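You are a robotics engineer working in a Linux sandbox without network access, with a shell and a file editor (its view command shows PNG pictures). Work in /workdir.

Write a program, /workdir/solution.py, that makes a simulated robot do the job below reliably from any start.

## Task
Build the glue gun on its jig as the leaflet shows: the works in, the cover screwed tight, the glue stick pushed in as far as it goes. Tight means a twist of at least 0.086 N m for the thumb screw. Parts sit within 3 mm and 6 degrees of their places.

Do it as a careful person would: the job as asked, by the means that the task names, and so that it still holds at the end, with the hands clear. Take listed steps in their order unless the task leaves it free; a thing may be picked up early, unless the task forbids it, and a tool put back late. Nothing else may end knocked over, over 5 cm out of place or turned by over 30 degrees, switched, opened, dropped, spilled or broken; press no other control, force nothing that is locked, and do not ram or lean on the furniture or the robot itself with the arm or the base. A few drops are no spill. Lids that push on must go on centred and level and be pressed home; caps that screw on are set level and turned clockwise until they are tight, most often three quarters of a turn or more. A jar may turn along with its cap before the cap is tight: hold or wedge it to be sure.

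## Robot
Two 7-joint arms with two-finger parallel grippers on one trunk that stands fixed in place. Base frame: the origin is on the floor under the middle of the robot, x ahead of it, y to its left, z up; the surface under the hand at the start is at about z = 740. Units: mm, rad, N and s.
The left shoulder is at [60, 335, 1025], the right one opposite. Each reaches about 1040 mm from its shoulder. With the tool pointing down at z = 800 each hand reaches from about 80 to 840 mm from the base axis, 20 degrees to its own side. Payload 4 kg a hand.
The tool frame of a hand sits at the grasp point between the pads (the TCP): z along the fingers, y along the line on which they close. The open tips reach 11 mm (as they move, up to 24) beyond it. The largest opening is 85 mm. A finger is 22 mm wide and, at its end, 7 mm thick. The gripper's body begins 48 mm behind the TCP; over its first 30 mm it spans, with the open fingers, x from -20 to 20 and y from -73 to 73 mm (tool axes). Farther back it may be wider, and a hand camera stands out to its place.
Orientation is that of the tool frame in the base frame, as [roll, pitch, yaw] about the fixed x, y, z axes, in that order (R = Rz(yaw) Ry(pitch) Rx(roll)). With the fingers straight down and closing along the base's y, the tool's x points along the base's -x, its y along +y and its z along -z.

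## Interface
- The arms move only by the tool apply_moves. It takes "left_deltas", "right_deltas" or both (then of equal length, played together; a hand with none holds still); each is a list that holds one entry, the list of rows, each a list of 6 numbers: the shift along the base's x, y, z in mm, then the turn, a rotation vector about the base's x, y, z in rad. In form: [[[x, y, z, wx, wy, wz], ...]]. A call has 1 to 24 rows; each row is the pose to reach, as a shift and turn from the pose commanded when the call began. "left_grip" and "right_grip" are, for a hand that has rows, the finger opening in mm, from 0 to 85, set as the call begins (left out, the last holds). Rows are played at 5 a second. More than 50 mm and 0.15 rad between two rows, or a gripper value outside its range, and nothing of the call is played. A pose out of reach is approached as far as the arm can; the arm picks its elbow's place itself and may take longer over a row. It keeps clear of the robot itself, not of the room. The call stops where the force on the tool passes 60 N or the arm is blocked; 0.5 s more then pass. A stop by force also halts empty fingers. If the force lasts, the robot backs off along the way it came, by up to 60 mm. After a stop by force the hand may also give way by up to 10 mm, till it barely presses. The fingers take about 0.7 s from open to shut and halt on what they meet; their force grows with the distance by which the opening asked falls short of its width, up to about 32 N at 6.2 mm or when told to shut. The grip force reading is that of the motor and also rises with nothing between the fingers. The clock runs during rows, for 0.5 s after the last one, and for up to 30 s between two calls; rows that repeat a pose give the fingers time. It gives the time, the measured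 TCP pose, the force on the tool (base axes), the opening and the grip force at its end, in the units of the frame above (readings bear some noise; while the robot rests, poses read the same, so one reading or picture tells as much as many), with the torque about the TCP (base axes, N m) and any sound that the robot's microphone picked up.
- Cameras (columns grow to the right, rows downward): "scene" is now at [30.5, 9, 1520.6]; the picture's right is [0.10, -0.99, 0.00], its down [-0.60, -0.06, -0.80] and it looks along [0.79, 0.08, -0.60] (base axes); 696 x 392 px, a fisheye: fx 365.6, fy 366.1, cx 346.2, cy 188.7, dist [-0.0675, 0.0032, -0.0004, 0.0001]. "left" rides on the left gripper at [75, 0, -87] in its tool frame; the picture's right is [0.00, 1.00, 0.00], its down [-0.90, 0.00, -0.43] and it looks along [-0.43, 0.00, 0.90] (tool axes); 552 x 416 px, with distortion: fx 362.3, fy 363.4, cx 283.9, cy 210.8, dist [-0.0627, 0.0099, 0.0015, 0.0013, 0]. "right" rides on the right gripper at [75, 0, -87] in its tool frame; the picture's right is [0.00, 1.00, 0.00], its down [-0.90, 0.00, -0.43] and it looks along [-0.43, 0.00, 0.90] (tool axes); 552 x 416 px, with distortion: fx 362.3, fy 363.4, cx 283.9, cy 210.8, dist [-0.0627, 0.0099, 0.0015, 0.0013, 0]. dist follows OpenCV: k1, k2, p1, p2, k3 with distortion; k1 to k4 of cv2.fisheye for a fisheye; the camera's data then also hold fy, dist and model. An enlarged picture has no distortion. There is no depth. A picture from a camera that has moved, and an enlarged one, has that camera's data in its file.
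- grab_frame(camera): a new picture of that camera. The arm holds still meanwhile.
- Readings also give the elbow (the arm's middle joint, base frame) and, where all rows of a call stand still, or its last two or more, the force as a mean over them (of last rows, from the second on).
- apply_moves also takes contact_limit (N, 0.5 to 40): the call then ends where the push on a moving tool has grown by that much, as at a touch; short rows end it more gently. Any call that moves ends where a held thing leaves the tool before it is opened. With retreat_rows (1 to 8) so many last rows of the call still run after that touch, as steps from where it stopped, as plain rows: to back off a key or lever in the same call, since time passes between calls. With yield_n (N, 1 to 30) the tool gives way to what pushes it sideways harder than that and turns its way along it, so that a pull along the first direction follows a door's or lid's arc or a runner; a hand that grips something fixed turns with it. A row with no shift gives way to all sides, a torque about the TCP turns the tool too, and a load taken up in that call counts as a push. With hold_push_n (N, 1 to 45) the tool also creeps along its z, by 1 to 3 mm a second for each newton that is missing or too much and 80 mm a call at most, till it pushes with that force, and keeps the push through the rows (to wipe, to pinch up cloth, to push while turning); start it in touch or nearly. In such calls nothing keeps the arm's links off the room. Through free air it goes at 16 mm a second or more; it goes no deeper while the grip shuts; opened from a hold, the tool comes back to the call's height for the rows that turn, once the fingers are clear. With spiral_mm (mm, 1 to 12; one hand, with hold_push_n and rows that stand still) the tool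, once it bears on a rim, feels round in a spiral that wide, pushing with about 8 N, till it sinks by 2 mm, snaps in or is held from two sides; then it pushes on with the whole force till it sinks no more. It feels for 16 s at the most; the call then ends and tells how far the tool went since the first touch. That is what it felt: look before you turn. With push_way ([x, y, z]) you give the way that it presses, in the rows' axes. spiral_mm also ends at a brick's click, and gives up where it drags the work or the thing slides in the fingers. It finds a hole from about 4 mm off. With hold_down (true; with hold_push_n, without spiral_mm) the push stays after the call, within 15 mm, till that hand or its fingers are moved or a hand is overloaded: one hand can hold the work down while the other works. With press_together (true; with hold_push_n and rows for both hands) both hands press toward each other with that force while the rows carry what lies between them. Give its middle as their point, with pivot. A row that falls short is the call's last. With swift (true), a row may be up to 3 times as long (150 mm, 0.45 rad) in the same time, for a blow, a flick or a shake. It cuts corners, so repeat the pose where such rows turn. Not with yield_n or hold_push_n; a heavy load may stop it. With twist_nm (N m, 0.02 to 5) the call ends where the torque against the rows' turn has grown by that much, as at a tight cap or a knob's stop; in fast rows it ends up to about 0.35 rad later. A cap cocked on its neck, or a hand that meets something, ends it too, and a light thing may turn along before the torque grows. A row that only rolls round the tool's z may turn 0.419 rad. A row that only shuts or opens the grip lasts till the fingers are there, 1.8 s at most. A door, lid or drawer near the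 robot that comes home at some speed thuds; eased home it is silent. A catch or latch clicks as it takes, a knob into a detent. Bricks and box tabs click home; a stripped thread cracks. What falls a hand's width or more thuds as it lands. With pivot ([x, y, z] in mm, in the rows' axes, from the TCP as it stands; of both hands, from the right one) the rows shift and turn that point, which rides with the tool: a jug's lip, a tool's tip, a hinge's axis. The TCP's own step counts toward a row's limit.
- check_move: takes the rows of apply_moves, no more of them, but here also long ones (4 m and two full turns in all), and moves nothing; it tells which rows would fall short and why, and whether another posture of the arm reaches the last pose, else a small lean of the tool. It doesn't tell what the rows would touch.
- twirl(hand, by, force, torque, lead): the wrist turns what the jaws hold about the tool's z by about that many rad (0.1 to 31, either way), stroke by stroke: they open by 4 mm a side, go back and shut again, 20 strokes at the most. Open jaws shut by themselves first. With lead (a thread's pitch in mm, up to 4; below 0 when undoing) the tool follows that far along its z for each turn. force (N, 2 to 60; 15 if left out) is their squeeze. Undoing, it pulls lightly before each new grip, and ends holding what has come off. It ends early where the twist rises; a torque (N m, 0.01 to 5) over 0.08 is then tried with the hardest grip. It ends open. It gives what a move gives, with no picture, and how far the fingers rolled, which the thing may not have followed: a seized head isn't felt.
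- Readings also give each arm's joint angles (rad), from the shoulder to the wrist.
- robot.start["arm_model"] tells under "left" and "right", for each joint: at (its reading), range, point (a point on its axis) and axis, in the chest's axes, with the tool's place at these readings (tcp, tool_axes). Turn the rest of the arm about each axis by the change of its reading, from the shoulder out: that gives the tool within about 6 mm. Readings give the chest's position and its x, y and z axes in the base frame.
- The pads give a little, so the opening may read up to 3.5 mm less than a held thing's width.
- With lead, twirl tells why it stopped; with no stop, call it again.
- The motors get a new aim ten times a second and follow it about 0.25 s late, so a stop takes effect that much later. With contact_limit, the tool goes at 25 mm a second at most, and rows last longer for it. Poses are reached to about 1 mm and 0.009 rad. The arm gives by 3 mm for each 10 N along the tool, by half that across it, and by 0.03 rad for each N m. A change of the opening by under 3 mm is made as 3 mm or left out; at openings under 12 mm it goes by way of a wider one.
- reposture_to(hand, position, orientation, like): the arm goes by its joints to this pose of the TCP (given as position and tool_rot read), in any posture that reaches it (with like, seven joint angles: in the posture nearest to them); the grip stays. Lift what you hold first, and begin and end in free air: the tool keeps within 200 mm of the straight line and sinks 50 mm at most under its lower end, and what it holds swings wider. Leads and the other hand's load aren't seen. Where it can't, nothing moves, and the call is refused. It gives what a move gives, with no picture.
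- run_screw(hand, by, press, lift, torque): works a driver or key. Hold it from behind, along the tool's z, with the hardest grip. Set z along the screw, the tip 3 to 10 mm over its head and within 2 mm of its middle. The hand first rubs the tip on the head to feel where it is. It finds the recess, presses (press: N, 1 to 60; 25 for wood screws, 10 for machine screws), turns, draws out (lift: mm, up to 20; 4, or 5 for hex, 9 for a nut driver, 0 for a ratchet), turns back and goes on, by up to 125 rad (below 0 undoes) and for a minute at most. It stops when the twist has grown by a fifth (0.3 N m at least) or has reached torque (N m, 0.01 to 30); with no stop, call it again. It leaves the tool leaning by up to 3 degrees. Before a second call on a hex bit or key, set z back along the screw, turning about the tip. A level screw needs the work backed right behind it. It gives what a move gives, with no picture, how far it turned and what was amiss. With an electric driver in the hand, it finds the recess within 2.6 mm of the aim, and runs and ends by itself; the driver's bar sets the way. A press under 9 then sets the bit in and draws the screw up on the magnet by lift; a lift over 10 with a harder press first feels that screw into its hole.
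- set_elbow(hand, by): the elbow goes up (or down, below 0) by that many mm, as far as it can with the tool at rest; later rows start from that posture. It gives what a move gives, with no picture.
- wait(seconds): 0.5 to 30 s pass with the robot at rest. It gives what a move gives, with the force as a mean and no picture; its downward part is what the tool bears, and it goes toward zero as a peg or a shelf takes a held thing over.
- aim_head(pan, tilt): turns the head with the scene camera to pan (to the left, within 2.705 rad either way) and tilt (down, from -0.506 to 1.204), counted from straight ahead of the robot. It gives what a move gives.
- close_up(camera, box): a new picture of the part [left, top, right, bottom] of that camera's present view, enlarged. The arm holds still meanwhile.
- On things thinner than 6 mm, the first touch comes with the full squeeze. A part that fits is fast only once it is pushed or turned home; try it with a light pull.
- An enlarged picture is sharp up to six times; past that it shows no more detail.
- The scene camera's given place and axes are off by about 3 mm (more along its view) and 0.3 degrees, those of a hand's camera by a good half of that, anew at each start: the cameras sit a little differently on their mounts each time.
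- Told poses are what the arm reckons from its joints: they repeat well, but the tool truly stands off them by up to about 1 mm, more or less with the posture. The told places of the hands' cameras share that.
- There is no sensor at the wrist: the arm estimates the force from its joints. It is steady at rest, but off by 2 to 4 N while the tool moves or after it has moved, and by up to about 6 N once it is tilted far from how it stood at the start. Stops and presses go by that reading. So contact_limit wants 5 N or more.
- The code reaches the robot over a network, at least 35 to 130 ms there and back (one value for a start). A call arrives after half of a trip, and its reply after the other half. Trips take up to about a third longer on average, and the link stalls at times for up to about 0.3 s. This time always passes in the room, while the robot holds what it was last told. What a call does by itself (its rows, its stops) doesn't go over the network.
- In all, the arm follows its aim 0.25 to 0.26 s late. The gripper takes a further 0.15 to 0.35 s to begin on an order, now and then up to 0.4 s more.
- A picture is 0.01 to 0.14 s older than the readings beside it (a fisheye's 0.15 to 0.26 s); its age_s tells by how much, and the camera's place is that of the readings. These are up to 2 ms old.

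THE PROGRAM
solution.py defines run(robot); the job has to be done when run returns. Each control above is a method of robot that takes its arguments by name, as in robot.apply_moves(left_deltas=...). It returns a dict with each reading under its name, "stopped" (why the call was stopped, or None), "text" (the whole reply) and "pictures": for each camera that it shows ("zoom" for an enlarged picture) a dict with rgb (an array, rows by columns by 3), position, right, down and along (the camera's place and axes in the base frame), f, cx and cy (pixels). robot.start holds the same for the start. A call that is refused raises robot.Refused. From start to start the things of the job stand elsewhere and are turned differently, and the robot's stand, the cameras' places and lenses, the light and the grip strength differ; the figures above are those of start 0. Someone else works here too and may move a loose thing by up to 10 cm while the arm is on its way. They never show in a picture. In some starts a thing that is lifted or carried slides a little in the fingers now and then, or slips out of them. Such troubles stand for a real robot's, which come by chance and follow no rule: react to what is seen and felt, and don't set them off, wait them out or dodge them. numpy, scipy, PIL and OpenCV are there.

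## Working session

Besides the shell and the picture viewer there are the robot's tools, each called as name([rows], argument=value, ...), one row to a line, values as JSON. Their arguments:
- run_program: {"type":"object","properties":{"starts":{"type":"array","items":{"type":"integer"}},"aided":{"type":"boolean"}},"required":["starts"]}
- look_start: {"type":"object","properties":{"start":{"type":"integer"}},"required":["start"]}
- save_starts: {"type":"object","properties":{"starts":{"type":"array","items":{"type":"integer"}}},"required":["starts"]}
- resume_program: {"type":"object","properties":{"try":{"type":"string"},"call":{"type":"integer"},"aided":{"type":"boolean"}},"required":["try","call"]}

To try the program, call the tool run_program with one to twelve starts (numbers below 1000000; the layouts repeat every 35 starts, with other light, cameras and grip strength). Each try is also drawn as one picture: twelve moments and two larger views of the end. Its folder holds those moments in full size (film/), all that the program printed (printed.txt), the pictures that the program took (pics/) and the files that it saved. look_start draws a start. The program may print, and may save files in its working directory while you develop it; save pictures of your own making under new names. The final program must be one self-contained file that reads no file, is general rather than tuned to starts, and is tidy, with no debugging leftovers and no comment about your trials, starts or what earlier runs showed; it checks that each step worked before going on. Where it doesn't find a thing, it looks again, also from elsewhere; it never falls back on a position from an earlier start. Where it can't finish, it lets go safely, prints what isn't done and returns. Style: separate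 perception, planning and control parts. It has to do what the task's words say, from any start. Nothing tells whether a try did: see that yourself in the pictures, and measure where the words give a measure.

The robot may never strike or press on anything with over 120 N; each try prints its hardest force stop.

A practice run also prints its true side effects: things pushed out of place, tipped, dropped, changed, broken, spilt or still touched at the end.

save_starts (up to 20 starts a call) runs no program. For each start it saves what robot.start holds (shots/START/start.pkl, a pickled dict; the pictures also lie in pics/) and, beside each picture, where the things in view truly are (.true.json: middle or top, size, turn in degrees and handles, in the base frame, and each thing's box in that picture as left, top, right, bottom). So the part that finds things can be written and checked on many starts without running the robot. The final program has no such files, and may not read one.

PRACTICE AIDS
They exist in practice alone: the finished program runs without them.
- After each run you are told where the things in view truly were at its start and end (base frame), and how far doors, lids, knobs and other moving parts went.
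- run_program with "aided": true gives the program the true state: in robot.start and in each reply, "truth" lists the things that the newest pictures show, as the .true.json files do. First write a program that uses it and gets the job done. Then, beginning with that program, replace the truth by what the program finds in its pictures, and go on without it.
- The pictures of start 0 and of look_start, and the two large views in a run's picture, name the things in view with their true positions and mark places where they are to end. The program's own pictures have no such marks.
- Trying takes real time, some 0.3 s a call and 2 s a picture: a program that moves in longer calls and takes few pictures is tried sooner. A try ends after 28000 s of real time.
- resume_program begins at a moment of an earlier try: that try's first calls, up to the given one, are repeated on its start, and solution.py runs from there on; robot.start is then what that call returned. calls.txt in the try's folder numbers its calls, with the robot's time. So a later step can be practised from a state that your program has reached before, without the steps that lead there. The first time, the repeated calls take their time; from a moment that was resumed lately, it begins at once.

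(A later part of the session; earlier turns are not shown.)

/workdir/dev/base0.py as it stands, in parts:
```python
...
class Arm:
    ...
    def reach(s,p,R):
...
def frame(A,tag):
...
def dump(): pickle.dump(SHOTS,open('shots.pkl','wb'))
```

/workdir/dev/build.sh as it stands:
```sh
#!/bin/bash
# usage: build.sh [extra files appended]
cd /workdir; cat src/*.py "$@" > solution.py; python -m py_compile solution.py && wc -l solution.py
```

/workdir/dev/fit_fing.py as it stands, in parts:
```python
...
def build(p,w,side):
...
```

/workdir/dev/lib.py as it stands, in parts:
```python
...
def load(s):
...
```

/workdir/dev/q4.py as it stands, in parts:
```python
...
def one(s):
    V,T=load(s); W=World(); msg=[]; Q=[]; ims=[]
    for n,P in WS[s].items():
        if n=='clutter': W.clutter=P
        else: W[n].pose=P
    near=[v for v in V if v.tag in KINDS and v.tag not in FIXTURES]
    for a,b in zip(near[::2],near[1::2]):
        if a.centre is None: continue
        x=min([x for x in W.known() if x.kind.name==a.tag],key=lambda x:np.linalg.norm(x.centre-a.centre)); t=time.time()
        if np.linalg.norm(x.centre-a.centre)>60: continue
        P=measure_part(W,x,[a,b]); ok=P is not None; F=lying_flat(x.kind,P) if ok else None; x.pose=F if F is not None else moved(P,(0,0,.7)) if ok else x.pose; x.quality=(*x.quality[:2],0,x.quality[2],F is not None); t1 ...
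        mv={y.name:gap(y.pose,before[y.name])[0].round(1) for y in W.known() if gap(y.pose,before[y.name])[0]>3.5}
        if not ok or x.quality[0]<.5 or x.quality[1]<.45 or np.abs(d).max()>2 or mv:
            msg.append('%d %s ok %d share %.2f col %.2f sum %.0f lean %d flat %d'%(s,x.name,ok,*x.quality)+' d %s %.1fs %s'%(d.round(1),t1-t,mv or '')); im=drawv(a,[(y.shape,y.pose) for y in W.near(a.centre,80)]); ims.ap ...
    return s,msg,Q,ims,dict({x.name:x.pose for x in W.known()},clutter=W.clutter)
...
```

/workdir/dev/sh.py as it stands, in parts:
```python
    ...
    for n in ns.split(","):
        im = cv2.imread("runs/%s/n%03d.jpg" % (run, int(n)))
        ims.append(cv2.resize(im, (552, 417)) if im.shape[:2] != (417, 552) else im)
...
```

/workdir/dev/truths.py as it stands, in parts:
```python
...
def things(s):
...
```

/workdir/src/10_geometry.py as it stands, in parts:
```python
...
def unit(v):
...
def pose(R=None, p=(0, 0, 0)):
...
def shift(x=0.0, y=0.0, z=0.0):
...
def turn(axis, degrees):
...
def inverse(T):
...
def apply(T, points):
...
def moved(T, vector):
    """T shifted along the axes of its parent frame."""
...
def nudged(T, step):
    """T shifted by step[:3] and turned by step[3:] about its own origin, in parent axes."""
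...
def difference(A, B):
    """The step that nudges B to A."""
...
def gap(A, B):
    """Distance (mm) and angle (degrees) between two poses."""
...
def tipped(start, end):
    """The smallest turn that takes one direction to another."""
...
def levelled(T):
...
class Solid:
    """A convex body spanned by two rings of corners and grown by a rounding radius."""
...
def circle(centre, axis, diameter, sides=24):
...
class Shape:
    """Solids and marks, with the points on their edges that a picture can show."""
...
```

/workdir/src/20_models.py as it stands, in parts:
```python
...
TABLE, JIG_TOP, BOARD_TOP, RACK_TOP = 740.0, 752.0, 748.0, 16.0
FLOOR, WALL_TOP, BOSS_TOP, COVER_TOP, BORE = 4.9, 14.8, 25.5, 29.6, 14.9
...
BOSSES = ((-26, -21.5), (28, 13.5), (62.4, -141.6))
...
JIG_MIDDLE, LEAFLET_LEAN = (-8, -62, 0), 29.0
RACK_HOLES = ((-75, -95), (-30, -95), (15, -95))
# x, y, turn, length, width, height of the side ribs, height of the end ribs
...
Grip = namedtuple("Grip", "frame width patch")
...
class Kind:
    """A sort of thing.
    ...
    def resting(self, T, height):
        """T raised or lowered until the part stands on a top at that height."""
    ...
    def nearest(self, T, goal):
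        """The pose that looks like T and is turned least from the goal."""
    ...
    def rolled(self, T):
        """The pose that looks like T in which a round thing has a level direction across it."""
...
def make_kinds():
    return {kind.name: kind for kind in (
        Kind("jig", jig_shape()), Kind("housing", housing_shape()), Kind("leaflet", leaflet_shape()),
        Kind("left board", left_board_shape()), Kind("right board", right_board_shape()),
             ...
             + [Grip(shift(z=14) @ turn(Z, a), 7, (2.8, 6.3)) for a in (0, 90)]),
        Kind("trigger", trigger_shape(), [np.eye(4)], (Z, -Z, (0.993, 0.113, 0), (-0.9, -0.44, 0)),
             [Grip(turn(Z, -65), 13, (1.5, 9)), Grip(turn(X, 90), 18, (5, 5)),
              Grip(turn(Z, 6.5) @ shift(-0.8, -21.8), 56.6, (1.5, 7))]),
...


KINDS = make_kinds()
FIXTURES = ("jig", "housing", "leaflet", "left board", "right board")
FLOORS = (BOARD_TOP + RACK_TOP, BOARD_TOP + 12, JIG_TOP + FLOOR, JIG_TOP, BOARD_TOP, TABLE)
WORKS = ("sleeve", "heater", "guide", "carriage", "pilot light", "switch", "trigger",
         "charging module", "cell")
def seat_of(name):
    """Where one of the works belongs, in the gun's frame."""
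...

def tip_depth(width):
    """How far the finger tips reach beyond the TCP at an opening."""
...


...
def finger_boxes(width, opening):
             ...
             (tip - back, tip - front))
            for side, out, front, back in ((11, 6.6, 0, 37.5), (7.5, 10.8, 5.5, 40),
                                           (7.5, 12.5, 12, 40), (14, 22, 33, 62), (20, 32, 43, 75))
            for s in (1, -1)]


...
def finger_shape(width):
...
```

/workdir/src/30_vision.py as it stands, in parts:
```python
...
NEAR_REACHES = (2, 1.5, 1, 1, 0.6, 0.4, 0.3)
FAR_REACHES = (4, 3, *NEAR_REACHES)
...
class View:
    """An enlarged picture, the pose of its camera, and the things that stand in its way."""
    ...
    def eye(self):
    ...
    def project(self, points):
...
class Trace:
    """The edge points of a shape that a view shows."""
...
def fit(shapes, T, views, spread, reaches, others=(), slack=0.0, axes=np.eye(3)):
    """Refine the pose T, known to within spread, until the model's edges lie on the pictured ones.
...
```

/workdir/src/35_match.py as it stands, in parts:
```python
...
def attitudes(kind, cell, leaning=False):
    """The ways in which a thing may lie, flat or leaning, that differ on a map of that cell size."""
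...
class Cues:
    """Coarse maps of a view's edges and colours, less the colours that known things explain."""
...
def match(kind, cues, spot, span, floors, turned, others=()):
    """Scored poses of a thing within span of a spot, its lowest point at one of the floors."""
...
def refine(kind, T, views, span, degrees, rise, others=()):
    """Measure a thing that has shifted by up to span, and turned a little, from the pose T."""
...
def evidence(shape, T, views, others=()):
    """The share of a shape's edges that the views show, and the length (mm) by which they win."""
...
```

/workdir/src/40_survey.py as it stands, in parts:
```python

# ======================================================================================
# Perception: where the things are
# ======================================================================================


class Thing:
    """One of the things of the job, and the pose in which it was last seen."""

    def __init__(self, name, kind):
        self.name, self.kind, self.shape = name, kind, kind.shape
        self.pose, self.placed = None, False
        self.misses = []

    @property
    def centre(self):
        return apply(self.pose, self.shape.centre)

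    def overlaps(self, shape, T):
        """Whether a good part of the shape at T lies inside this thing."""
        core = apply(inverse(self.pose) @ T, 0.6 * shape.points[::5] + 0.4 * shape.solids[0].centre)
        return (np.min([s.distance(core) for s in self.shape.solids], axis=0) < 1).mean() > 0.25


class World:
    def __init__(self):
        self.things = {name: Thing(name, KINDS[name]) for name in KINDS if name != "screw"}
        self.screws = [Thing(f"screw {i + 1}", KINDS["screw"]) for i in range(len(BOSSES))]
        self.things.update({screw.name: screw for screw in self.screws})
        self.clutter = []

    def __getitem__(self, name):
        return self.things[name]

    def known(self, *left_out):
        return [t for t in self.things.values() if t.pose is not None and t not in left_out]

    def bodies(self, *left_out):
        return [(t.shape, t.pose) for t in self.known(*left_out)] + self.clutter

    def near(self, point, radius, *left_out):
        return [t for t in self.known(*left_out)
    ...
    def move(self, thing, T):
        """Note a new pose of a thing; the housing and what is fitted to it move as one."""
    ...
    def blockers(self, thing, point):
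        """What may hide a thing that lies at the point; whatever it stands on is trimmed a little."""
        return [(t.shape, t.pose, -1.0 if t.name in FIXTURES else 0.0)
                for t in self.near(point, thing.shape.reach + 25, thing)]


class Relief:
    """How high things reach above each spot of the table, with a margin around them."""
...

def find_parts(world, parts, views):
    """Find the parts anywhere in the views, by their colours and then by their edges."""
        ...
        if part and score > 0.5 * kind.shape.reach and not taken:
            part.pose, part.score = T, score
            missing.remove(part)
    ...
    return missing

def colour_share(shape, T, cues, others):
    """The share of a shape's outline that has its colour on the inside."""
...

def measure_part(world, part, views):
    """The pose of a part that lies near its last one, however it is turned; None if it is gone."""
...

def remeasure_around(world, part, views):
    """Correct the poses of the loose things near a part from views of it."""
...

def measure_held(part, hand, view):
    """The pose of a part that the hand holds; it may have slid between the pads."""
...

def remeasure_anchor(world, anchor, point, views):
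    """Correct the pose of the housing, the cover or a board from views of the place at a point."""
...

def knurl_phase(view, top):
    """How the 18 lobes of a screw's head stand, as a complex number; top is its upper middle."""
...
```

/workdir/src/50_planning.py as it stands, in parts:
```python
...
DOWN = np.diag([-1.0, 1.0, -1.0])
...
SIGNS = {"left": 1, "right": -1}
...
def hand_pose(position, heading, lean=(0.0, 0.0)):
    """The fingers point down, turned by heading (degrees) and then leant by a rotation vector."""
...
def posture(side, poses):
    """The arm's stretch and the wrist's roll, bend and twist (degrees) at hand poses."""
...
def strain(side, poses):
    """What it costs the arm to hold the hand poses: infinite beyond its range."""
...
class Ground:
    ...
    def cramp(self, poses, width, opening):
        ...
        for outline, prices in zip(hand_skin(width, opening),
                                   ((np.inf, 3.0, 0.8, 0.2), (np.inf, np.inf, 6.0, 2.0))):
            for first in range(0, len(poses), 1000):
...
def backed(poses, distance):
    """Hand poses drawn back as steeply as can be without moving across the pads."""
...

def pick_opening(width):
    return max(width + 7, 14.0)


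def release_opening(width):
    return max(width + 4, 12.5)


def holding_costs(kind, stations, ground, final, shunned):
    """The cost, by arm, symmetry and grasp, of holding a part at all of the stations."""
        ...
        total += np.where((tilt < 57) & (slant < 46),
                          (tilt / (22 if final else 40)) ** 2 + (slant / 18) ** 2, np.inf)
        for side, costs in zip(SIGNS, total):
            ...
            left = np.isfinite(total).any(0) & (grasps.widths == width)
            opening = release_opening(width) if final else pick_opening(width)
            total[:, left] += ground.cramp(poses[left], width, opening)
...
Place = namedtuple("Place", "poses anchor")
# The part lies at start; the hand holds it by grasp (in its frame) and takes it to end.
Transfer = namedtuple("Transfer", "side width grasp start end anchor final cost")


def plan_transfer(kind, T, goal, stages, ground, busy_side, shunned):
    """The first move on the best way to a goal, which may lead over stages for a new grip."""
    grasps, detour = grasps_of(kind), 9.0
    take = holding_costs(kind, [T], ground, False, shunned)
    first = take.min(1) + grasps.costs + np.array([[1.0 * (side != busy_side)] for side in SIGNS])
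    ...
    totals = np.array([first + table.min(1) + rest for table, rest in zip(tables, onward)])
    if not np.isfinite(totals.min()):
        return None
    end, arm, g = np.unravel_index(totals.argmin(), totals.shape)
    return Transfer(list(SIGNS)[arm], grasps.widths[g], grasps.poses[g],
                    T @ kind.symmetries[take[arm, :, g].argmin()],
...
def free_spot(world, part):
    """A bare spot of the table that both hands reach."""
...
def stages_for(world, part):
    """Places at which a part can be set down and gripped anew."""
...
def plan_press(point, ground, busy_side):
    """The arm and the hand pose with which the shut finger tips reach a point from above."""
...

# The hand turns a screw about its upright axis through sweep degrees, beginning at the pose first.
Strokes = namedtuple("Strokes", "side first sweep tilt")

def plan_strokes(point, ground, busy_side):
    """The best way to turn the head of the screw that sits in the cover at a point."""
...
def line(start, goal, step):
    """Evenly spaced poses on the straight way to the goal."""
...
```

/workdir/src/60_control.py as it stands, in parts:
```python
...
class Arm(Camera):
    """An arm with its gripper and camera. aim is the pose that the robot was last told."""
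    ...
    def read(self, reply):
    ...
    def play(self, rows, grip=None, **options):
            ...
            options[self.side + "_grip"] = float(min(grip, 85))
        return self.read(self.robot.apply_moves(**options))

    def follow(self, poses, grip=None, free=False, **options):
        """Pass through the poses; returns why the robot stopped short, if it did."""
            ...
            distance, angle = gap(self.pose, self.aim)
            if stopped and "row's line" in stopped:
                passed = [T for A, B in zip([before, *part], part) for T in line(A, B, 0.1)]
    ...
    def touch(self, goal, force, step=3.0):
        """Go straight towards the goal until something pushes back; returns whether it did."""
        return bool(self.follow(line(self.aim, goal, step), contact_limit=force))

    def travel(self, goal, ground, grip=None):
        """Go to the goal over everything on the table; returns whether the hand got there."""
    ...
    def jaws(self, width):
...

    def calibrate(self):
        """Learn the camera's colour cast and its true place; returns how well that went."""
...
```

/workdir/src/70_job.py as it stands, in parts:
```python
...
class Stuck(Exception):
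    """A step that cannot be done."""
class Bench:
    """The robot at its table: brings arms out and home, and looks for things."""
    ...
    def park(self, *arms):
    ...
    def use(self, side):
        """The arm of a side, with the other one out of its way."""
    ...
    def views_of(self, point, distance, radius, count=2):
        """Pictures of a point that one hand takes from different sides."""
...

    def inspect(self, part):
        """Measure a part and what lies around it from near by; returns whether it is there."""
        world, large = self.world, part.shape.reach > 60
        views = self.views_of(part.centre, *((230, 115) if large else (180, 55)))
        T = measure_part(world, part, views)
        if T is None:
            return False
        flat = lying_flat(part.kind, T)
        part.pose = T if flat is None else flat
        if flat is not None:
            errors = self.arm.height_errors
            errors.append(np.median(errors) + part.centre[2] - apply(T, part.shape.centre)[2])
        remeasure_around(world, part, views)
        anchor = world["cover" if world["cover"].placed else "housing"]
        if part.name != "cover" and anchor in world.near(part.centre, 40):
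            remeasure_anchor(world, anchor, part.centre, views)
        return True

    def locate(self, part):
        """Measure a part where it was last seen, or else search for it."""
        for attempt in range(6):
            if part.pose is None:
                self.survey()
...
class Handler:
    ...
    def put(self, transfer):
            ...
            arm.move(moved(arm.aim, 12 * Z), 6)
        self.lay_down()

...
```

View /workdir/tmp/a.png

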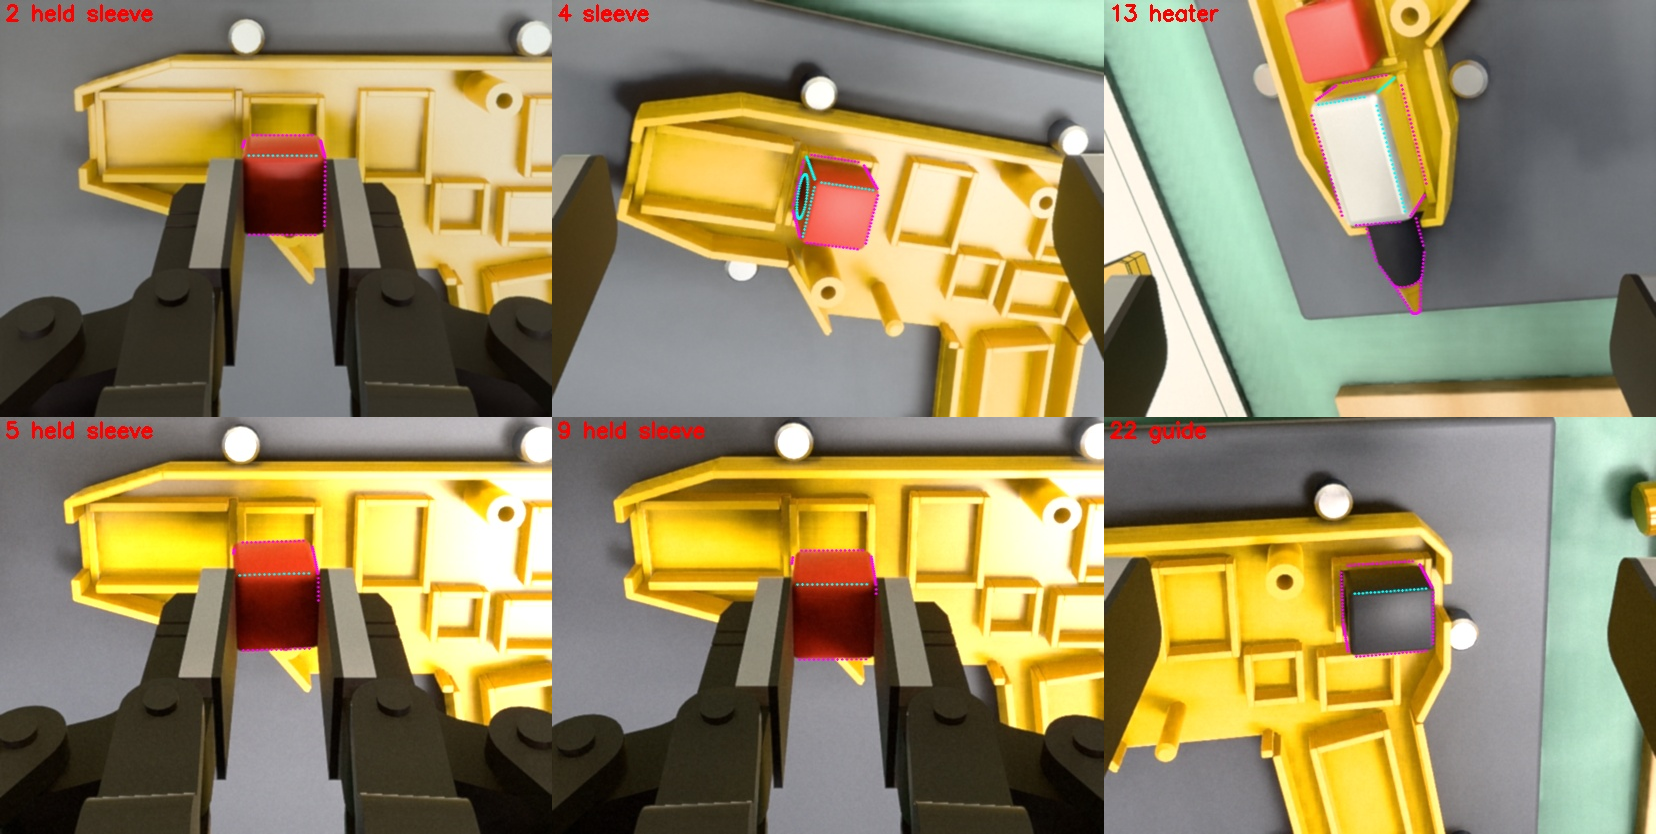

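```bash
cd /workdir && mkdir -p old/s6a && cp src/*.py old/s6a/ && python - <<'E'
def sub(p, a, b):
    s = open(p).read(); assert s.count(a) == 1, (p, a, s.count(a)); open(p, 'w').write(s.replace(a, b))
M, V, P, C, J = ('src/%s.py' % n for n in ('20_models', '40_survey', '50_planning', '60_control', '70_job'))
sub(M, '''(Z, -Z, (0.993, 0.113, 0), (-0.9, -0.44, 0)),
             [Grip(turn(Z, -65), 13, (1.5, 9)),''', '''
             ((-0.015, 0.05, 1), (-0.015, 0.05, -1), (0.993, 0.113, 0), (-0.9, -0.44, 0)),
             [Grip(turn(Z, -72), 12.4, (1.5, 9)),''')
sub(M, '''[np.eye(4)], 
''', '''[np.eye(4)],
''')
sub(M, '''((11, 6.6, 0, 37.5), (7.5, 10.8, 5.5, 40),
                                           (7.5, 12.5, 12, 40),''', '''((11, 6.6, 0, 37.5), (7.5, 11.3, 5.5, 40),
                                           (7.5, 12.8, 8.5, 40),''')
sub(M, '''KINDS = make_kinds()
''', '''KINDS = make_kinds()
LEVER = Kind("lever", KINDS["trigger"].shape, grips=[Grip(shift(6, -43) @ turn(Z, 77.5), 15, (3, 6))])
''')
sub(M, '''RACK_HOLES =''', '''HEAD, PITCH, THREAD = 9.0, 0.7, 4.7
STICK_HOME = -42.0
RACK_HOLES =''')
sub(M, '''def tip_depth(width):''', '''def screw_at(boss, rise):
    """The pose, in the gun's frame, of a screw whose head is rise above the cover."""
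    return shift(*boss, COVER_TOP + rise + HEAD / 2)


def stick_at(tip):
    """The pose, in the gun's frame, of the stick when its tip has come to that x."""
    return shift(tip + 75, 0, BORE)


def tip_depth(width):''')

sub(V, '''        self.pose, self.placed = None, False
''', '''        self.pose, self.sure, self.placed = None, False, False
''')
sub(V, '''    def known(self, *left_out):''', '''    @property
    def uppermost(self):
        """The half of the gun that can be seen from above."""
        return self["cover" if self["cover"].placed else "housing"]

    def known(self, *left_out):''')
sub(V, '''whatever it stands on is trimmed a little."""
        return [(t.shape, t.pose, -1.0 if t.name in FIXTURES else 0.0)''', '''whatever it stands on is sunk a little."""
        return [(t.shape, moved(t.pose, -0.8 * Z * (t.name in FIXTURES)), 0.0)''')
sub(V, "            part.pose, part.score = T, score", "            part.pose, part.sure, part.score = T, False, score")
s = open(V).read()
a, b = s.index('def measure_part('), s.index('def remeasure_around(')
s = s[:a] + '''def flattened(kind, T):
    """The pose near T in which a part could rest on a flat top."""
    ups = np.array([(T @ S)[:3, :3] @ rest[2, :3] for S in kind.symmetries for rest in kind.rests])
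    centre = apply(T, kind.shape.centre)
    return shift(*centre) @ tipped(ups[ups[:, 2].argmax()], Z) @ shift(*-centre) @ T


def measure_part(world, part, views):
    """The pose of a part that lies near its last one, however it is turned; None if it is gone.

    Of the poses that explain the pictures about equally well, a flat one and the one in which
    the part was left are preferred.
    """
    kind, shape, spot = part.kind, part.shape, part.centre
    around, others = world.near(spot, 70, part), world.blockers(part, spot)
    known = [(t.shape, t.pose) for t in around if t.placed or t.name in FIXTURES]
    span, bottom, results = 13 + shape.reach / 5, shape.bottom(part.pose), []

    def consider(T, flat):
        spread = (3, 3, 3, *[1e-3 if flat else 0.15] * 2, 0.15)
        T = fit(shape, T, views, spread, FAR_REACHES if shape.reach > 25 else NEAR_REACHES, others, 0.4)
        share, length = evidence(shape, T, views, others)
        distance, angle = gap(kind.nearest(T, part.pose), part.pose)
        expected = part.sure and distance < 4 and angle < 25
        results.append(((length + 10) * (1 + 0.12 * flat) * (1 + 0.2 * expected), share, expected, T))

    for leaning in (False, True):
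        cell = np.clip(shape.reach / 24, 0.8, 1.6) * (1.5 if leaning else 1)
        cues = [Cues(view, spot, cell, known) for view in views]
        floors = np.arange(max(TABLE - 3, bottom - 0.8 * span), bottom + 0.8 * span, cell)
        found = match(kind, cues, spot, span, floors, attitudes(kind, cell, leaning),
                      () if leaning else others)
        for T in [T for _, T in found] + [flattened(kind, part.pose)] * (not leaning):
            consider(T, not leaning)
        for *_, T in sorted(results, key=lambda result: -result[0])[:2]:
            consider(T, False)
        _, share, expected, T = max(results, key=lambda result: result[0])
        if share > 0.6 or shape.reach > 60:
            break
        spot, span, bottom = apply(found[0][1], shape.centre), 9, shape.bottom(found[0][1])
    colour = colour_share(shape, T, cues, others) + 0.2 * expected
    part.quality = share, colour, leaning
    taken = any(t.overlaps(shape, T) for t in around if t.name not in (*FIXTURES, "cover"))
    there = share > 0.3 and colour > 0.25 and share + colour > 0.85
    return kind.rolled(T) if there and (expected or not taken) else None


def lying_flat(world, part):
    """The part's pose set flat on the floor under it, if that is how it lies."""
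    T = flattened(part.kind, part.pose)
    under = Relief(world.bodies(part), 0.0).under(apply(T, part.shape.points))
    drop = min([floor - part.shape.base(T) for floor in FLOORS if (abs(under - floor) < 1).any()],
               key=abs, default=np.inf)
    level = gap(T, part.pose)[1] < max(1.0, 40 / part.shape.reach)
    return moved(T, drop * Z) if level and abs(drop) < 2.6 else None


''' + s[b:]
a, b = s.index('def measure_held('), s.index('def knurl_phase(')
s = s[:a] + '''def measure_held(part, hand, view, doubt):
    """The pose of a part that the hand holds; it may have turned or slid between the pads."""
    shape, pads = part.shape, apply(hand, (0, 0, tip_depth(0) - 6))
    lever = max(shape.reach / 20, 1)

    def best(starts, spread):
        poses = [fit(shape, T, [view], spread, NEAR_REACHES, axes=hand[:3, :3]) for T in starts]
        return max([(*evidence(shape, T, [view]), T) for T in poses], key=lambda result: result[1])

    swivels = (0, 4, -4, 8, -8) if part.name == "trigger" else (0,)
    firm = best([part.pose @ turn(Z, angle) for angle in swivels],
                (0.8, 0.8, 0.4, 0.02 / lever, 0.03 / lever, 0.03))
    starts, poor = [firm[2]], firm[0] < (0.7 if doubt else 0.52)
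    upright = unit(np.cross(hand[:3, 1], pads - view.eye))
    for distance, angle in itertools.product(range(-9, 10, 3), (-18, 0, 18)) if poor else ():
        swung = shift(*pads) @ turn(hand[:3, 1], angle / lever) @ shift(*-pads) @ firm[2]
        starts.append(moved(swung, distance * upright))
    slid = best(starts, (3, 0.8, 3, 0.02 / lever, 0.15 / lever, 0.03))
    part.quality = firm[:2], slid[:2]
    return slid[2] if slid[0] > max(0.45, firm[0] + 0.1) and slid[1] > 1.2 * firm[1] + 4 else firm[2]


def remeasure_anchor(world, anchor, point, views):
    """Correct the pose of a flat thing of known height from views of the place at a point.

    The views are then corrected in turn; returns by how much they were raised.
    """
    shape, height = anchor.shape, anchor.pose[2, 3]
    others = [(t.shape, t.pose, 0.5) for t in world.near(point, 110, anchor)
              if t.shape.bottom(t.pose) > shape.bottom(anchor.pose) + 1 and t.name != "leaflet"]
    T = fit(shape, anchor.pose, views, (1, 1, 1, 0.001, 0.001, 0.01), NEAR_REACHES, others,
            0.4 * (len(views) - 1))
    if evidence(shape, T, views, others)[0] < 0.6:
        found = refine(anchor.kind, anchor.pose, views, 4, 1, 1, others)
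        T = max(T, found, key=lambda P: evidence(shape, P, views, others)[1])
    anchor.quality = evidence(shape, T, views, others)
    if anchor.quality[0] < 0.3:
        return 0.0
    world.move(anchor, moved(levelled(T), Z * (height - T[2, 3])))
    for view in views:
        seen = fit(shape, T, [view], (0.4, 0.4, 0.2, 1e-4, 1e-4, 0.002), (0.6, 0.4, 0.3), others)
        view.pose = anchor.pose @ inverse(seen) @ view.pose
    return height - T[2, 3]


''' + s[b:]
open(V, 'w').write(s)

sub(P, "(np.inf, 3.0, 0.8, 0.2)", "(np.inf, 5.0, 0.8, 0.2)")
sub(P, '''def pick_opening(width):
    return max(width + 7, 14.0)


def release_opening(width):
    return max(width + 4, 12.5)


def holding_costs(kind, stations, ground, final, shunned):''', '''def opening_for(width, tight):
    """How wide the fingers open around a part."""
    return max(width + (3.5 if tight else 7), 12.5)


def holding_costs(kind, stations, ground, tight, shunned):''')
sub(P, "(22 if final else 40)", "(22 if tight else 40)")
sub(P, "            opening = release_opening(width) if final else pick_opening(width)", "            opening = opening_for(width, tight)")
sub(P, '"side width grasp start end anchor final cost"', '"side width opening grasp start end anchor final cost"')
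sub(P, "def plan_transfer(kind, T, goal, stages, ground, busy_side, shunned):", "def plan_transfer(kind, T, goal, stages, ground, busy_side, shunned, tight=False):")
sub(P, "take = holding_costs(kind, [T], ground, False, shunned)", "take = holding_costs(kind, [T], ground, tight, shunned)")
sub(P, '''    if not np.isfinite(totals.min()):
        return None
''', '''    if not np.isfinite(totals.min()):
        return None if tight else plan_transfer(kind, T, goal, stages, ground, busy_side, shunned, True)
''')
sub(P, "grasps.widths[g], grasps.poses[g],", "grasps.widths[g], opening_for(grasps.widths[g], tight), grasps.poses[g],")
sub(P, '''# The hand turns a screw''', '''def plan_shove(start, end, ground, busy_side):
    """The arm and the hand pose with which the side of the shut fingers goes from start to end."""
    way, options = unit(end - start), []
    for side, ahead, tilt in itertools.product(SIGNS, (1, -1), range(-30, 31, 5)):
        T = hand_pose((0, 0, 0), np.degrees(np.arctan2(*(-ahead * way)[1::-1]))) @ turn(Y, tilt)
        T = moved(T, start - apply(T, (11 * ahead, 0, tip_depth(0) - 5)))
        poses = np.array(line(T, moved(T, end - start), 8))
        cost = (strain(side, poses) + ground.cramp(poses, 0, 0)).max() + (tilt / 12) ** 2
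        options.append((cost + 2 * (side != busy_side), side, T))
    return min(options, key=lambda option: option[0])[1:]


# The hand turns a screw''')

s = open(J).read()
a, b = s.index('    def inspect(self, part):'), s.index('    def locate(self, part):')
s = s[:a] + '''    def inspect(self, part):
        """Measure a part and what lies around it from near by; returns whether it is there."""
        world, spot, rise = self.world, part.centre, None
        if part.name == "stick" and world.uppermost.overlaps(part.shape, part.pose):
            spot = apply(world["housing"].pose, (85, 0, BORE))
        views = self.views_of(spot, *((230, 115) if part.shape.reach > 60 else (180, 55)))
        anchor = world["jig"] if part.name == "cover" else world.uppermost
        if anchor in world.near(spot, 40):
            rise = remeasure_anchor(world, anchor, spot, views)
        T = measure_part(world, part, views)
        if T is None:
            return False
        part.pose, part.sure = T, True
        flat = lying_flat(world, part) if rise is None else None
        if flat is not None:
            part.pose, rise = flat, apply(flat, part.shape.centre)[2] - part.centre[2]
        if rise is not None:
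            self.arm.height_errors.append(np.median(self.arm.height_errors) + rise)
        remeasure_around(world, part, views)
        return True

''' + s[b:]
a = s.index('# ======================================================================================\n# The job: handling')
s = s[:a] + '''# ======================================================================================
# The job: handling
# ======================================================================================

HOVER = 30.0


class Handler:
    """Picks parts up, puts them in or down, and works on them."""

    def __init__(self, bench):
        self.bench, self.world = bench, bench.world
        self.part = self.in_hand = self.width = None

    @property
    def arm(self):
        return self.bench.arm

    def straddle(self, part, transfer):
        """Bring the open fingers round a part; returns its pose in the hand if that worked."""
        arm, shape = self.bench.use(transfer.side), part.shape
        T, others = transfer.start, self.world.blockers(part, part.centre)
        above = moved(backed(T @ transfer.grasp, 12), 23 * Z)
        if not arm.travel(above, self.bench.ground(), transfer.opening):
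            return None
        view = arm.look(apply(T @ transfer.grasp, 15 * Z), min(25 + shape.reach, 90))
        T = fit(shape, T, [view], (1, 1, 0.3, 0.01, 0.01, 1 / shape.reach), NEAR_REACHES, others)
        part.quality = evidence(shape, T, [view], others), gap(T, transfer.start)
        if evidence(shape, T, [view], others)[0] < 0.3:
            return None
        hand = T @ transfer.grasp
        arm.follow(line(arm.aim, backed(hand, 12), 5) + line(backed(hand, 12), hand, 3),
                   contact_limit=9)
        x, _, z = apply(inverse(hand), arm.pose[:3, 3])
        if np.hypot(x, z) < 2.5:
            return shift(-x, 0, -z) @ inverse(transfer.grasp)
        self.withdraw()
        return None

    def withdraw(self):
        arm = self.arm
        arm.follow(line(arm.aim, backed(arm.aim, 12), 4)
                   + line(backed(arm.aim, 12), moved(backed(arm.aim, 12), 25 * Z), 9))

    def pick(self, part, transfer):
        """Grip a part and lift it; returns whether it came along."""
        in_hand = self.straddle(part, transfer)
        if in_hand is not None:
            if abs(self.arm.jaws(0) - transfer.width) < 1.5:
                self.part, self.width = part, transfer.width
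                self.note_grip(in_hand)
                self.arm.move(moved(self.arm.aim, 25 * Z), 8)
                if self.holds():
                    return True
            self.release(transfer.opening)
        part.sure = False
        return False

    def note_grip(self, in_hand):
        self.in_hand, self.arm.load = in_hand, apply(in_hand, self.part.shape.corners)

    def holds(self):
        """Whether the part is still between the fingers; if so, its pose is brought up to date."""
        there = abs(self.arm.width - self.width) < 3
        if there:
            self.part.pose = self.arm.pose @ self.in_hand
        return there

    def release(self, opening):
        self.arm.jaws(opening)
        self.part, self.arm.load = None, np.zeros((0, 3))
        self.withdraw()

    def hand_for(self, T):
        """The hand pose that brings the held part to T."""
        return T @ inverse(self.in_hand)

    def carry(self, T):
        """Take the held part to T; returns whether it got there."""
        return self.arm.travel(self.hand_for(T), self.bench.ground(self.part)) and self.holds()

    def sight(self, anchor, goal, doubt):
        """Hover over a goal, and measure the held part and its anchor in the same picture.

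        Returns the goal as corrected, or None if the part cannot be brought there.
        """
        arm, part = self.arm, self.part
        if not self.carry(moved(goal, HOVER * Z)):
            return None
        point = apply(self.hand_for(goal), 15 * Z) + 0.6 * HOVER * Z
        view = arm.look(point, min(30 + part.shape.reach, 90))
        part.pose = measure_held(part, arm.pose, view, doubt)
        self.note_grip(inverse(arm.pose) @ part.pose)
        if anchor:
            tie = inverse(anchor.pose) @ goal
            remeasure_anchor(self.world, anchor, point, [view])
            goal = anchor.pose @ tie
        hand = self.hand_for(goal)[None]
        cramp = self.bench.ground(part).cramp(moved(hand, Z), self.width, self.width + 1)
        reached = np.isfinite(cramp + strain(arm.side, moved(hand, 20 * Z) @ shift(z=8))).all()
        return goal if reached else None

    def lower(self, T, beyond):
        """Lower the held part until it touches or is beyond T; returns how far above T it is."""
        arm, hand = self.arm, self.hand_for(T)
        arm.touch(pose(arm.aim[:3, :3], np.r_[arm.aim[:2, 3], hand[2, 3] - beyond]), 9)
        return arm.pose[2, 3] - hand[2, 3]

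    def wiggle(self, size, degrees, pivot):
        """Feel around with the part barely pressed down, so that it can drop in."""
        arm = self.arm
        base = moved(arm.aim, Z * (arm.pose[2, 3] - arm.aim[2, 3] - 0.5))
        offsets = [shift(*pivot) @ turn(Z, degrees * k) @ shift(*-pivot) for k in (0, 0.5, -0.5, 1, -1)]
        offsets += [shift(*point) for point in circle((0, 0, 0), Z, 2 * size, 8)] + [np.eye(4)]
        arm.follow([offset @ base for offset in offsets for _ in range(2)])

    def put(self, transfer):
        """Put the held part where the transfer ends, feeling for the way in."""
        arm, part, anchor, goal = self.arm, self.part, transfer.anchor, transfer.end
        enough = {"screw": 7.3, "cover": 1.3}.get(part.kind.name, 2.2)
        for attempt in range(3):
            goal = self.sight(anchor, goal, attempt > 0)
            if goal is None:
                break
            arm.move(moved(self.hand_for(goal), (HOVER - 4) * Z))
            height = self.lower(goal, 2 if anchor else 0.5)
            for size in (1.0, 1.6):
                if anchor and height > enough and self.holds():
                    pivot = apply(goal, (*BOSSES[0], 0) if part.name == "cover" else (0, 0, 0))
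                    self.wiggle(size, size * min(2.5, 100 / part.shape.reach), pivot)
                    height = self.lower(goal, 2)
            if not self.holds():
                break
            if height <= enough or not anchor or attempt == 2 and height < 8:
                return self.release(opening_for(self.width, True))
            arm.move(moved(arm.aim, 12 * Z), 6)
        self.lay_down()

    def feed(self, transfer):
        """Thread the held stick into the rear of the gun, feeling for the opening."""
        arm, cover = self.arm, self.world["cover"]
        way = -self.world["housing"].pose[:3, 0]
        turned = inverse(cover.pose) @ moved(transfer.end, 105 * way + 6 * Z)
        if self.sight(cover, cover.pose @ turned, True) is not None:
            way = -self.world["housing"].pose[:3, 0]
            start = moved(cover.pose @ turned, -105 * way - 6 * Z)
            offsets = [(0, 0, 0), *circle((0, 0, 0), way, 3.6, 6), *circle((0, 0, 0), way, 7, 8)]
            for offset in offsets if self.carry(start) else ():
                hand = self.hand_for(moved(start, offset))
                arm.move(hand, 6)
                arm.touch(moved(hand, 105 * way), 9, 4)
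                if not self.holds():
                    break
                if (arm.pose - hand)[:3, 3] @ way > 45:
                    return self.release(opening_for(self.width, True))
                arm.move(hand, 6)
        self.lay_down()

    def lay_down(self):
        """Set whatever the hand holds down on a free spot, as it is turned."""
        part = self.part
        if self.holds():
            T = part.kind.resting(moved(part.pose, free_spot(self.world, part) - part.centre), TABLE)
            if self.carry(moved(T, HOVER * Z)):
                self.lower(T, 8)
        if not self.holds():
            part.pose = None
        part.sure = False
        self.release(self.width + 15)

    def push(self, side, hand, way, reach, force):
        """Push with the shut fingers along a way from a hand pose, at most as far as reach."""
        arm = self.bench.use(side)
        if arm.travel(moved(hand, -8 * way), self.bench.ground(), 0):
            arm.touch(moved(hand, reach * way), 9)
            for _ in range(12):
                before = arm.pose[:3, 3]
                give = 0.15 * force * (1 + abs(way @ hand[:3, 2]))
                goal = moved(hand, (min((before - hand[:3, 3]) @ way, reach) + give) * way)
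                if arm.move(goal, 2) or (arm.pose[:3, 3] - before) @ way < 0.7:
                    break
            reached = (arm.pose[:3, 3] - hand[:3, 3]) @ way
            arm.move(moved(hand, (reached - 6) * way), 3)
            self.withdraw()

    def swing(self, part, transfer):
        """Push a part that turns on a pin to where the transfer ends, between the open fingers."""
        if self.straddle(part, transfer) is not None:
            self.arm.move(transfer.end @ transfer.grasp, 1.5)
            self.withdraw()

    def stroke(self, point, first, degrees):
        """Turn a screw clockwise, let go and swing back; returns whether the fingers held it."""
        arm, upright = self.arm, first[2, 2] < -0.9999
        angles = np.linspace(0, degrees, int(np.ceil(degrees / (22 if upright else 8))) + 1)
        poses = [shift(*point) @ turn(Z, -angle) @ shift(*-point) @ first for angle in angles]
        held = abs(arm.jaws(0) - 16) < 2 and not arm.follow(poses[1:]) and abs(arm.width - 16) < 2
        arm.jaws(25)
        return held and not arm.follow(poses[-2::-1] + [first])

    def turn_screw(self, screw, boss, count):
        """Give a screw count turns; returns whether it then stands still under a full grip."""
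        world, ground = self.world, self.bench.ground(screw)
        cover = world["cover"]
        point = apply(cover.pose, (*boss, 0))
        strokes = plan_strokes(point, ground, self.arm.side)
        if strokes is None:
            raise Stuck(f"no hand can turn the {screw.name}")
        arm = self.bench.use(strokes.side)

        def look():
            view = arm.look(point + HEAD * Z, 42)
            remeasure_anchor(world, cover, point, [view])
            return knurl_phase(view, apply(cover.pose, (*boss, HEAD)))

        if not arm.travel(moved(strokes.first, 20 * Z), self.bench.ground(), 25):
            return False
        look()
        first = moved(strokes.first, apply(cover.pose, (*boss, 0)) - point)
        point, phases = apply(cover.pose, (*boss, 0)), []
        arm.move(moved(first, 18 * Z))
        arm.touch(first, 9)
        sweeps = [strokes.sweep] * int(np.ceil(360 * count / strokes.sweep))
        if gap(arm.pose, first)[0] < 2.5 and all(self.stroke(point, first, s) for s in sweeps):
            screw.pose = world["housing"].pose @ screw_at(boss, 0)
            phases = [look() for _ in range(2) if self.stroke(point, first, 50)]
        self.withdraw()
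        return len(phases) == 2 and alike(*phases) > 0.5


# ======================================================================================
# The job: its steps
# ======================================================================================


class Job:
    def __init__(self, robot):
        self.bench = Bench(robot)
        self.world, self.hands = self.bench.world, Handler(self.bench)

    @property
    def gun(self):
        return self.world["housing"].pose

    def error(self, part, place):
        """The shift and the turn (degrees) by which a part is off a place, in the gun's frame."""
        T = part.kind.nearest(inverse(self.gun) @ part.pose, place)
        return np.split(difference(T, place) * np.repeat([1, 180 / np.pi], 3), 2)

    def within(self, part, place, aside, above, degrees):
        offset, turned = self.error(part, place)
        return np.hypot(*offset[:2]) < aside and offset[2] < above and np.linalg.norm(turned) < degrees

    def bring(self, part, places, done, put=None):
        """Move a part to places in the gun's frame until done() holds; returns the tries made."""
        bench, shunned = self.bench, {side: [] for side in SIGNS}
        part.placed = False
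        for tries in range(14):
            bench.locate(part)
            if done():
                part.placed = True
                return tries
            goal = Place([self.gun @ place for place in places], self.world.uppermost)
            transfer = plan_transfer(part.kind, part.pose, goal, stages_for(self.world, part),
                                     bench.ground(part), bench.arm.side, shunned)
            if transfer is None:
                part.sure = False
            elif not self.hands.pick(part, transfer):
                shunned[transfer.side].append(transfer.start @ transfer.grasp)
            elif transfer.final and put:
                put(transfer)
            else:
                self.hands.put(transfer)
        raise Stuck(f"the {part.name} does not get to its place")

    def fit_work(self, name):
        """Put one of the works into the housing; returns whether it had to be moved."""
        part, seat = self.world[name], seat_of(name)
        above, degrees = {"cell": (7, 10), "trigger": (1.8, 25)}.get(name, (1.6, 5))
        tries = self.bring(part, [shift(z=4.5 * (name == "cell")) @ seat],
                           lambda: self.within(part, seat, 2.2, above, degrees))
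        if name == "cell":
            self.press_cell()
        if name == "trigger":
            self.align_trigger(3.5)
        return tries > 0

    def press_cell(self):
        cell, seat = self.world["cell"], seat_of("cell")
        for force in (25, 40, 50, 50, None):
            if self.within(cell, seat, 2.2, 1.2, 2):
                return
            if force:
                T = cell.kind.nearest(cell.pose, self.gun @ seat)
                point = apply(T, (0, np.clip(600 * T[2, 1], -22, 22), 0)) + 9 * Z
                side, hand = plan_press(point, self.bench.ground(cell), self.bench.arm.side)
                self.hands.push(side, hand, -Z, 8, force)
                cell.pose = self.gun @ seat
                self.bench.locate(cell)
        raise Stuck("the cell does not go home")

    def align_trigger(self, tolerance):
        """Swing the trigger on its pin until it points as the leaflet shows."""
        bench, trigger, seat = self.bench, self.world["trigger"], seat_of("trigger")
        shunned = {side: [] for side in SIGNS}
        for _ in range(6):
            angle = self.error(trigger, seat)[1][2]
            if abs(angle) < tolerance:
                return
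            goal = nudged(trigger.pose, np.r_[0, 0, 0, 0, 0, -np.radians(angle + 2.2 * np.sign(angle))])
            transfer = plan_transfer(LEVER, trigger.pose, Place([goal], None), [],
                                     bench.ground(trigger), bench.arm.side, shunned, True)
            if transfer:
                self.hands.swing(trigger, transfer)
                shunned[transfer.side].append(transfer.start @ transfer.grasp)
                trigger.pose = self.gun @ seat
            bench.locate(trigger)
        if abs(self.error(trigger, seat)[1][2]) > 5:
            raise Stuck("the trigger stays askew")

    def check_works(self):
        for _ in range(4):
            if not any([self.fit_work(name) for name in WORKS]):
                return
        raise Stuck("the works do not stay in their places")

    def fit_cover(self):
        cover, seat = self.world["cover"], shift(z=COVER_TOP)

        def seated():
            heights = apply(cover.pose, np.c_[BOSSES, np.zeros(3)])[:, 2] - JIG_TOP - COVER_TOP
            cover.heights = heights
            return self.within(cover, seat, 4, 3, 3) and heights.max() < 1.5

        self.bring(cover, [seat], seated)
        cover.pose = moved(levelled(cover.pose), Z * (JIG_TOP + COVER_TOP - cover.pose[2, 3]))
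        cover.placed = False
        self.world.move(self.world["housing"], cover.pose @ inverse(seat))
        cover.placed = True

    def fit_screw(self, screw, boss):
        start, still = screw_at(boss, THREAD), False
        for _ in range(8):
            self.bring(screw, [start], lambda: self.within(screw, start, 2.2, 2.2, 10))
            rise = self.error(screw, screw_at(boss, 0))[0][2]
            if still and rise < 1.3:
                return
            still = self.hands.turn_screw(screw, boss, np.clip(rise / PITCH + 0.6, 0.8, 7))
        raise Stuck(f"the {screw.name} does not get tight")

    def fit_stick(self):
        stick = self.world["stick"]

        def tip():
            return self.error(stick, stick_at(0))[0][0]

        def entered():
            offset, turned = self.error(stick, stick_at(0))
            return offset[0] < 45 and np.hypot(*offset[1:]) < 6 and np.linalg.norm(turned) < 7

        self.bring(stick, [stick_at(x) for x in (86, 30, -30)], entered, self.hands.feed)
        for force in (25, 35, 45, 50):
            before = tip()
            start, end = (apply(self.gun, (x + 150, 0, BORE)) for x in (before, STICK_HOME - 6))
            side, hand = plan_shove(start, end, self.bench.ground(stick), self.bench.arm.side)
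            self.hands.push(side, hand, -self.gun[:3, 0], before + 72, force)
            stick.pose = self.gun @ stick_at(STICK_HOME)
            self.bench.locate(stick)
            if before - tip() < 1 and tip() < STICK_HOME + 2.5:
                return
        raise Stuck("the stick does not go home")

    def finish(self):
        self.bench.locate(self.world["trigger"])
        self.align_trigger(2.5)

    def steps(self):
        yield "the survey of the table", self.bench.prepare
        for name in WORKS:
            yield "the " + name, partial(self.fit_work, name)
        yield "the check of the works", self.check_works
        yield "the cover", self.fit_cover
        for screw, boss in zip(self.world.screws, BOSSES):
            yield "the " + screw.name, partial(self.fit_screw, screw, boss)
        yield "the glue stick", self.fit_stick
        yield "the last check of the trigger", self.finish

    def run(self):
        steps = list(self.steps())
        try:
            while steps:
                steps[0][1]()
                steps.pop(0)
        except (Stuck, self.bench.robot.Refused) as reason:
            print(f"Stopped: {reason}. Not done:", ", ".join(name for name, _ in steps))
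            if self.hands.part:
                self.hands.lay_down()
        self.bench.park(*self.bench.arms.values())


def run(robot):
    Job(robot).run()
'''
open(J, 'w').write(s)
open(V, 'a').write('''

def alike(first, second):
    """1 if the lobes stand the same in two pictures, -1 if they have turned by half a lobe."""
    return np.vdot(first, second).real / (np.linalg.norm(first) * np.linalg.norm(second) + 1e-12)
''')
E
cat > dev/dbg.py <<'E'


# ---- development hooks ----
import time, pickle, traceback, resource, base64, zlib
np.set_printoptions(precision=1, suppress=True, linewidth=200)
cv2.setNumThreads(1)
LOG = open("log.txt", "w"); REC = open("rec.pkl", "wb"); CLOCK = [0.0, 0]; PICS = []; JOB = []; T0 = time.time(); RESUME = None; LAST = None
def d6(A, B): return difference(A, B) * [1, 1, 1, 57.3, 57.3, 57.3]
def fmt(x):
    if isinstance(x, (tuple, list)): return "(" + " ".join(map(fmt, x)) + ")"
    return "%.2f" % x if isinstance(x, (float, np.floating)) else str(x)
def log(*a): print("%4d c%d" % tuple(CLOCK), *map(fmt, a), file=LOG, flush=True)
def note(view, items, tag):
    im = (np.clip(view.light * 1.3, 0, 1) ** (1 / 2.2) * 255).astype(np.uint8)
    for shape, T in items:
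        t = Trace(view, shape, T)
        for u, o in zip(view.project(t.points), t.outline): cv2.circle(im, (int(u[0] * 16), int(u[1] * 16)), 12, (255, 0, 255) if o else (0, 255, 255), -1, cv2.LINE_AA, 4)
    cv2.putText(im, "%d %s" % (len(PICS), tag), (5, 20), 0, .7, (255, 0, 0), 2); cv2.imwrite("n%03d.jpg" % len(PICS), im[..., ::-1]); PICS.append(tag); return "n%d" % (len(PICS) - 1)
def hook(owner, name):
    def deco(f):
        orig = owner[name] if isinstance(owner, dict) else getattr(owner, name)
        g = lambda *a, **k: f(orig, *a, **k)
        if isinstance(owner, dict): owner[name] = g
        else: setattr(owner, name, g)
    return deco
def snap(w): return {n: (t.pose, t.sure, t.placed, list(t.misses)) for n, t in w.things.items()}, [sh.solids[0].corners for sh, _ in w.clutter]
def record(what, views, **k):
    pickle.dump(dict(what=what, call=CLOCK[1], side=JOB[0].bench.arm.side, world=snap(JOB[0].world), views=[dict(jpg=v.jpg, gain=v.gain, pose=v.pose, focal=v.focal, middle=v.middle, hand=getattr(v, "hand", None)) for v in views], **k), REC); REC.flush()
@hook(View, "__init__")
def _(f, s, picture, correction, gain): f(s, picture, correction, gain); s.jpg, s.gain = cv2.imencode(".jpg", picture["rgb"], [cv2.IMWRITE_JPEG_QUALITY, 98, cv2.IMWRITE_JPEG_SAMPLING_FACTOR, cv2.IMWRITE_JPEG_SAMPLING_FACTOR_444])[1], gain
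@hook(Arm, "look")
def _(f, s, *a): v = f(s, *a); v.hand = s.pose, s.width; return v
class Spy:
    def __init__(self, robot): self._r = robot
    def __getattr__(self, n):
        f = getattr(self._r, n)
        if not callable(f) or n == "Refused": return f
        def g(**k):
            CLOCK[1] += 1; r = f(**k); CLOCK[0] = r.get("time", CLOCK[0])
            extra = [l for l in r["text"].split("\n") if l and not l.startswith(("left", "right", "time", "chest", "head", "stopped")) and n == "apply_moves"]
            if r.get("stopped") and ("contact_limit" not in k or "row's line" not in r["stopped"]) or any("sound" in l or "heard" in l for l in extra): log("   !", n, str(r.get("stopped"))[:110], [l[:110] for l in extra])
            return r
        return g
G = globals()
@hook(G, "measure_part")
def _(f, w, p, views):
    record("part", views, name=p.name); before = p.centre; T = f(w, p, views); P = p.pose if T is None else T
    log("  measure", p.name, "ok" if T is not None else "NOTFOUND", p.quality, "at", apply(P, p.shape.centre), "moved", apply(P, p.shape.centre) - before, "up", P[2, :3].round(2).tolist(), [note(v, [(p.shape, P)], p.name) for v in views]); return T
@hook(G, "measure_held")
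def _(f, p, hand, view, doubt):
    record("held", [view], name=p.name, doubt=doubt); T = f(p, hand, view, doubt); d = d6(inverse(hand) @ T, inverse(hand) @ p.pose); log("  held", p.quality, d, note(view, [(p.shape, T)], "held " + p.name)); return T
@hook(G, "remeasure_anchor")
def _(f, w, a, point, views):
    record("anchor", views, name=a.name, point=point); P = a.pose; r = f(w, a, point, views); log("  anchor", a.name, a.quality, d6(a.pose, P)[[0, 1, 5]], "rise", r, note(views[0], [(a.shape, a.pose)], "anchor") if a.quality[0] < .5 else ""); return r
@hook(G, "find_parts")
def _(f, w, parts, views):
    record("find", views, names=[p.name for p in parts]); m = f(w, parts, views); log("find_parts", [(p.name, int(p.score), p.centre.round()) for p in parts if p not in m], "MISSING" if m else "", [p.name for p in m]); return m
@hook(G, "plan_transfer")
def _(f, kind, *a):
    t = time.process_time(); p = f(kind, *a); tl = lambda T: int(np.degrees(np.arccos(min(1, -(T @ p.grasp)[2, 2]))))
    if p is None: record("noplan", [], name=kind.name, T=a[0], goal=a[1].poses)
    log(" plan", kind.name, p and (p.side, p.width, "final" if p.final else "stage", p.cost, tl(p.start), tl(p.end)) or "NONE", "%.1fs" % (time.process_time() - t)); return p
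@hook(G, "plan_strokes")
def _(f, *a): p = f(*a); log(" strokes", p and (p.side, p.sweep, p.tilt)); return p
@hook(G, "knurl_phase")
def _(f, view, top): record("knurl", [view], top=top); note(view, [], "knurl"); return f(view, top)
@hook(G, "alike")
def _(f, a, b): r = f(a, b); log("  alike", r, np.linalg.norm(a), np.linalg.norm(b), "n%d" % (len(PICS) - 1)); return r
@hook(Handler, "pick")
def _(f, s, part, tr):
    part.quality = None; r = f(s, part, tr); log(" pick" if r else " PICK FAILED", part.quality, "width", s.arm.width, "" if r else s.arm.last); return r
@hook(Arm, "jaws")
def _(f, s, w):
    r = f(s, w)
    if w == 0: s.last = r
    return r
Arm.last = None
@hook(Handler, "stroke")
def _(f, s, *a):
    r = f(s, *a)
    if not r: log("  STROKE FAILED", s.arm.last, s.arm.width)
    return r
@hook(Handler, "lower")
def _(f, s, T, b):
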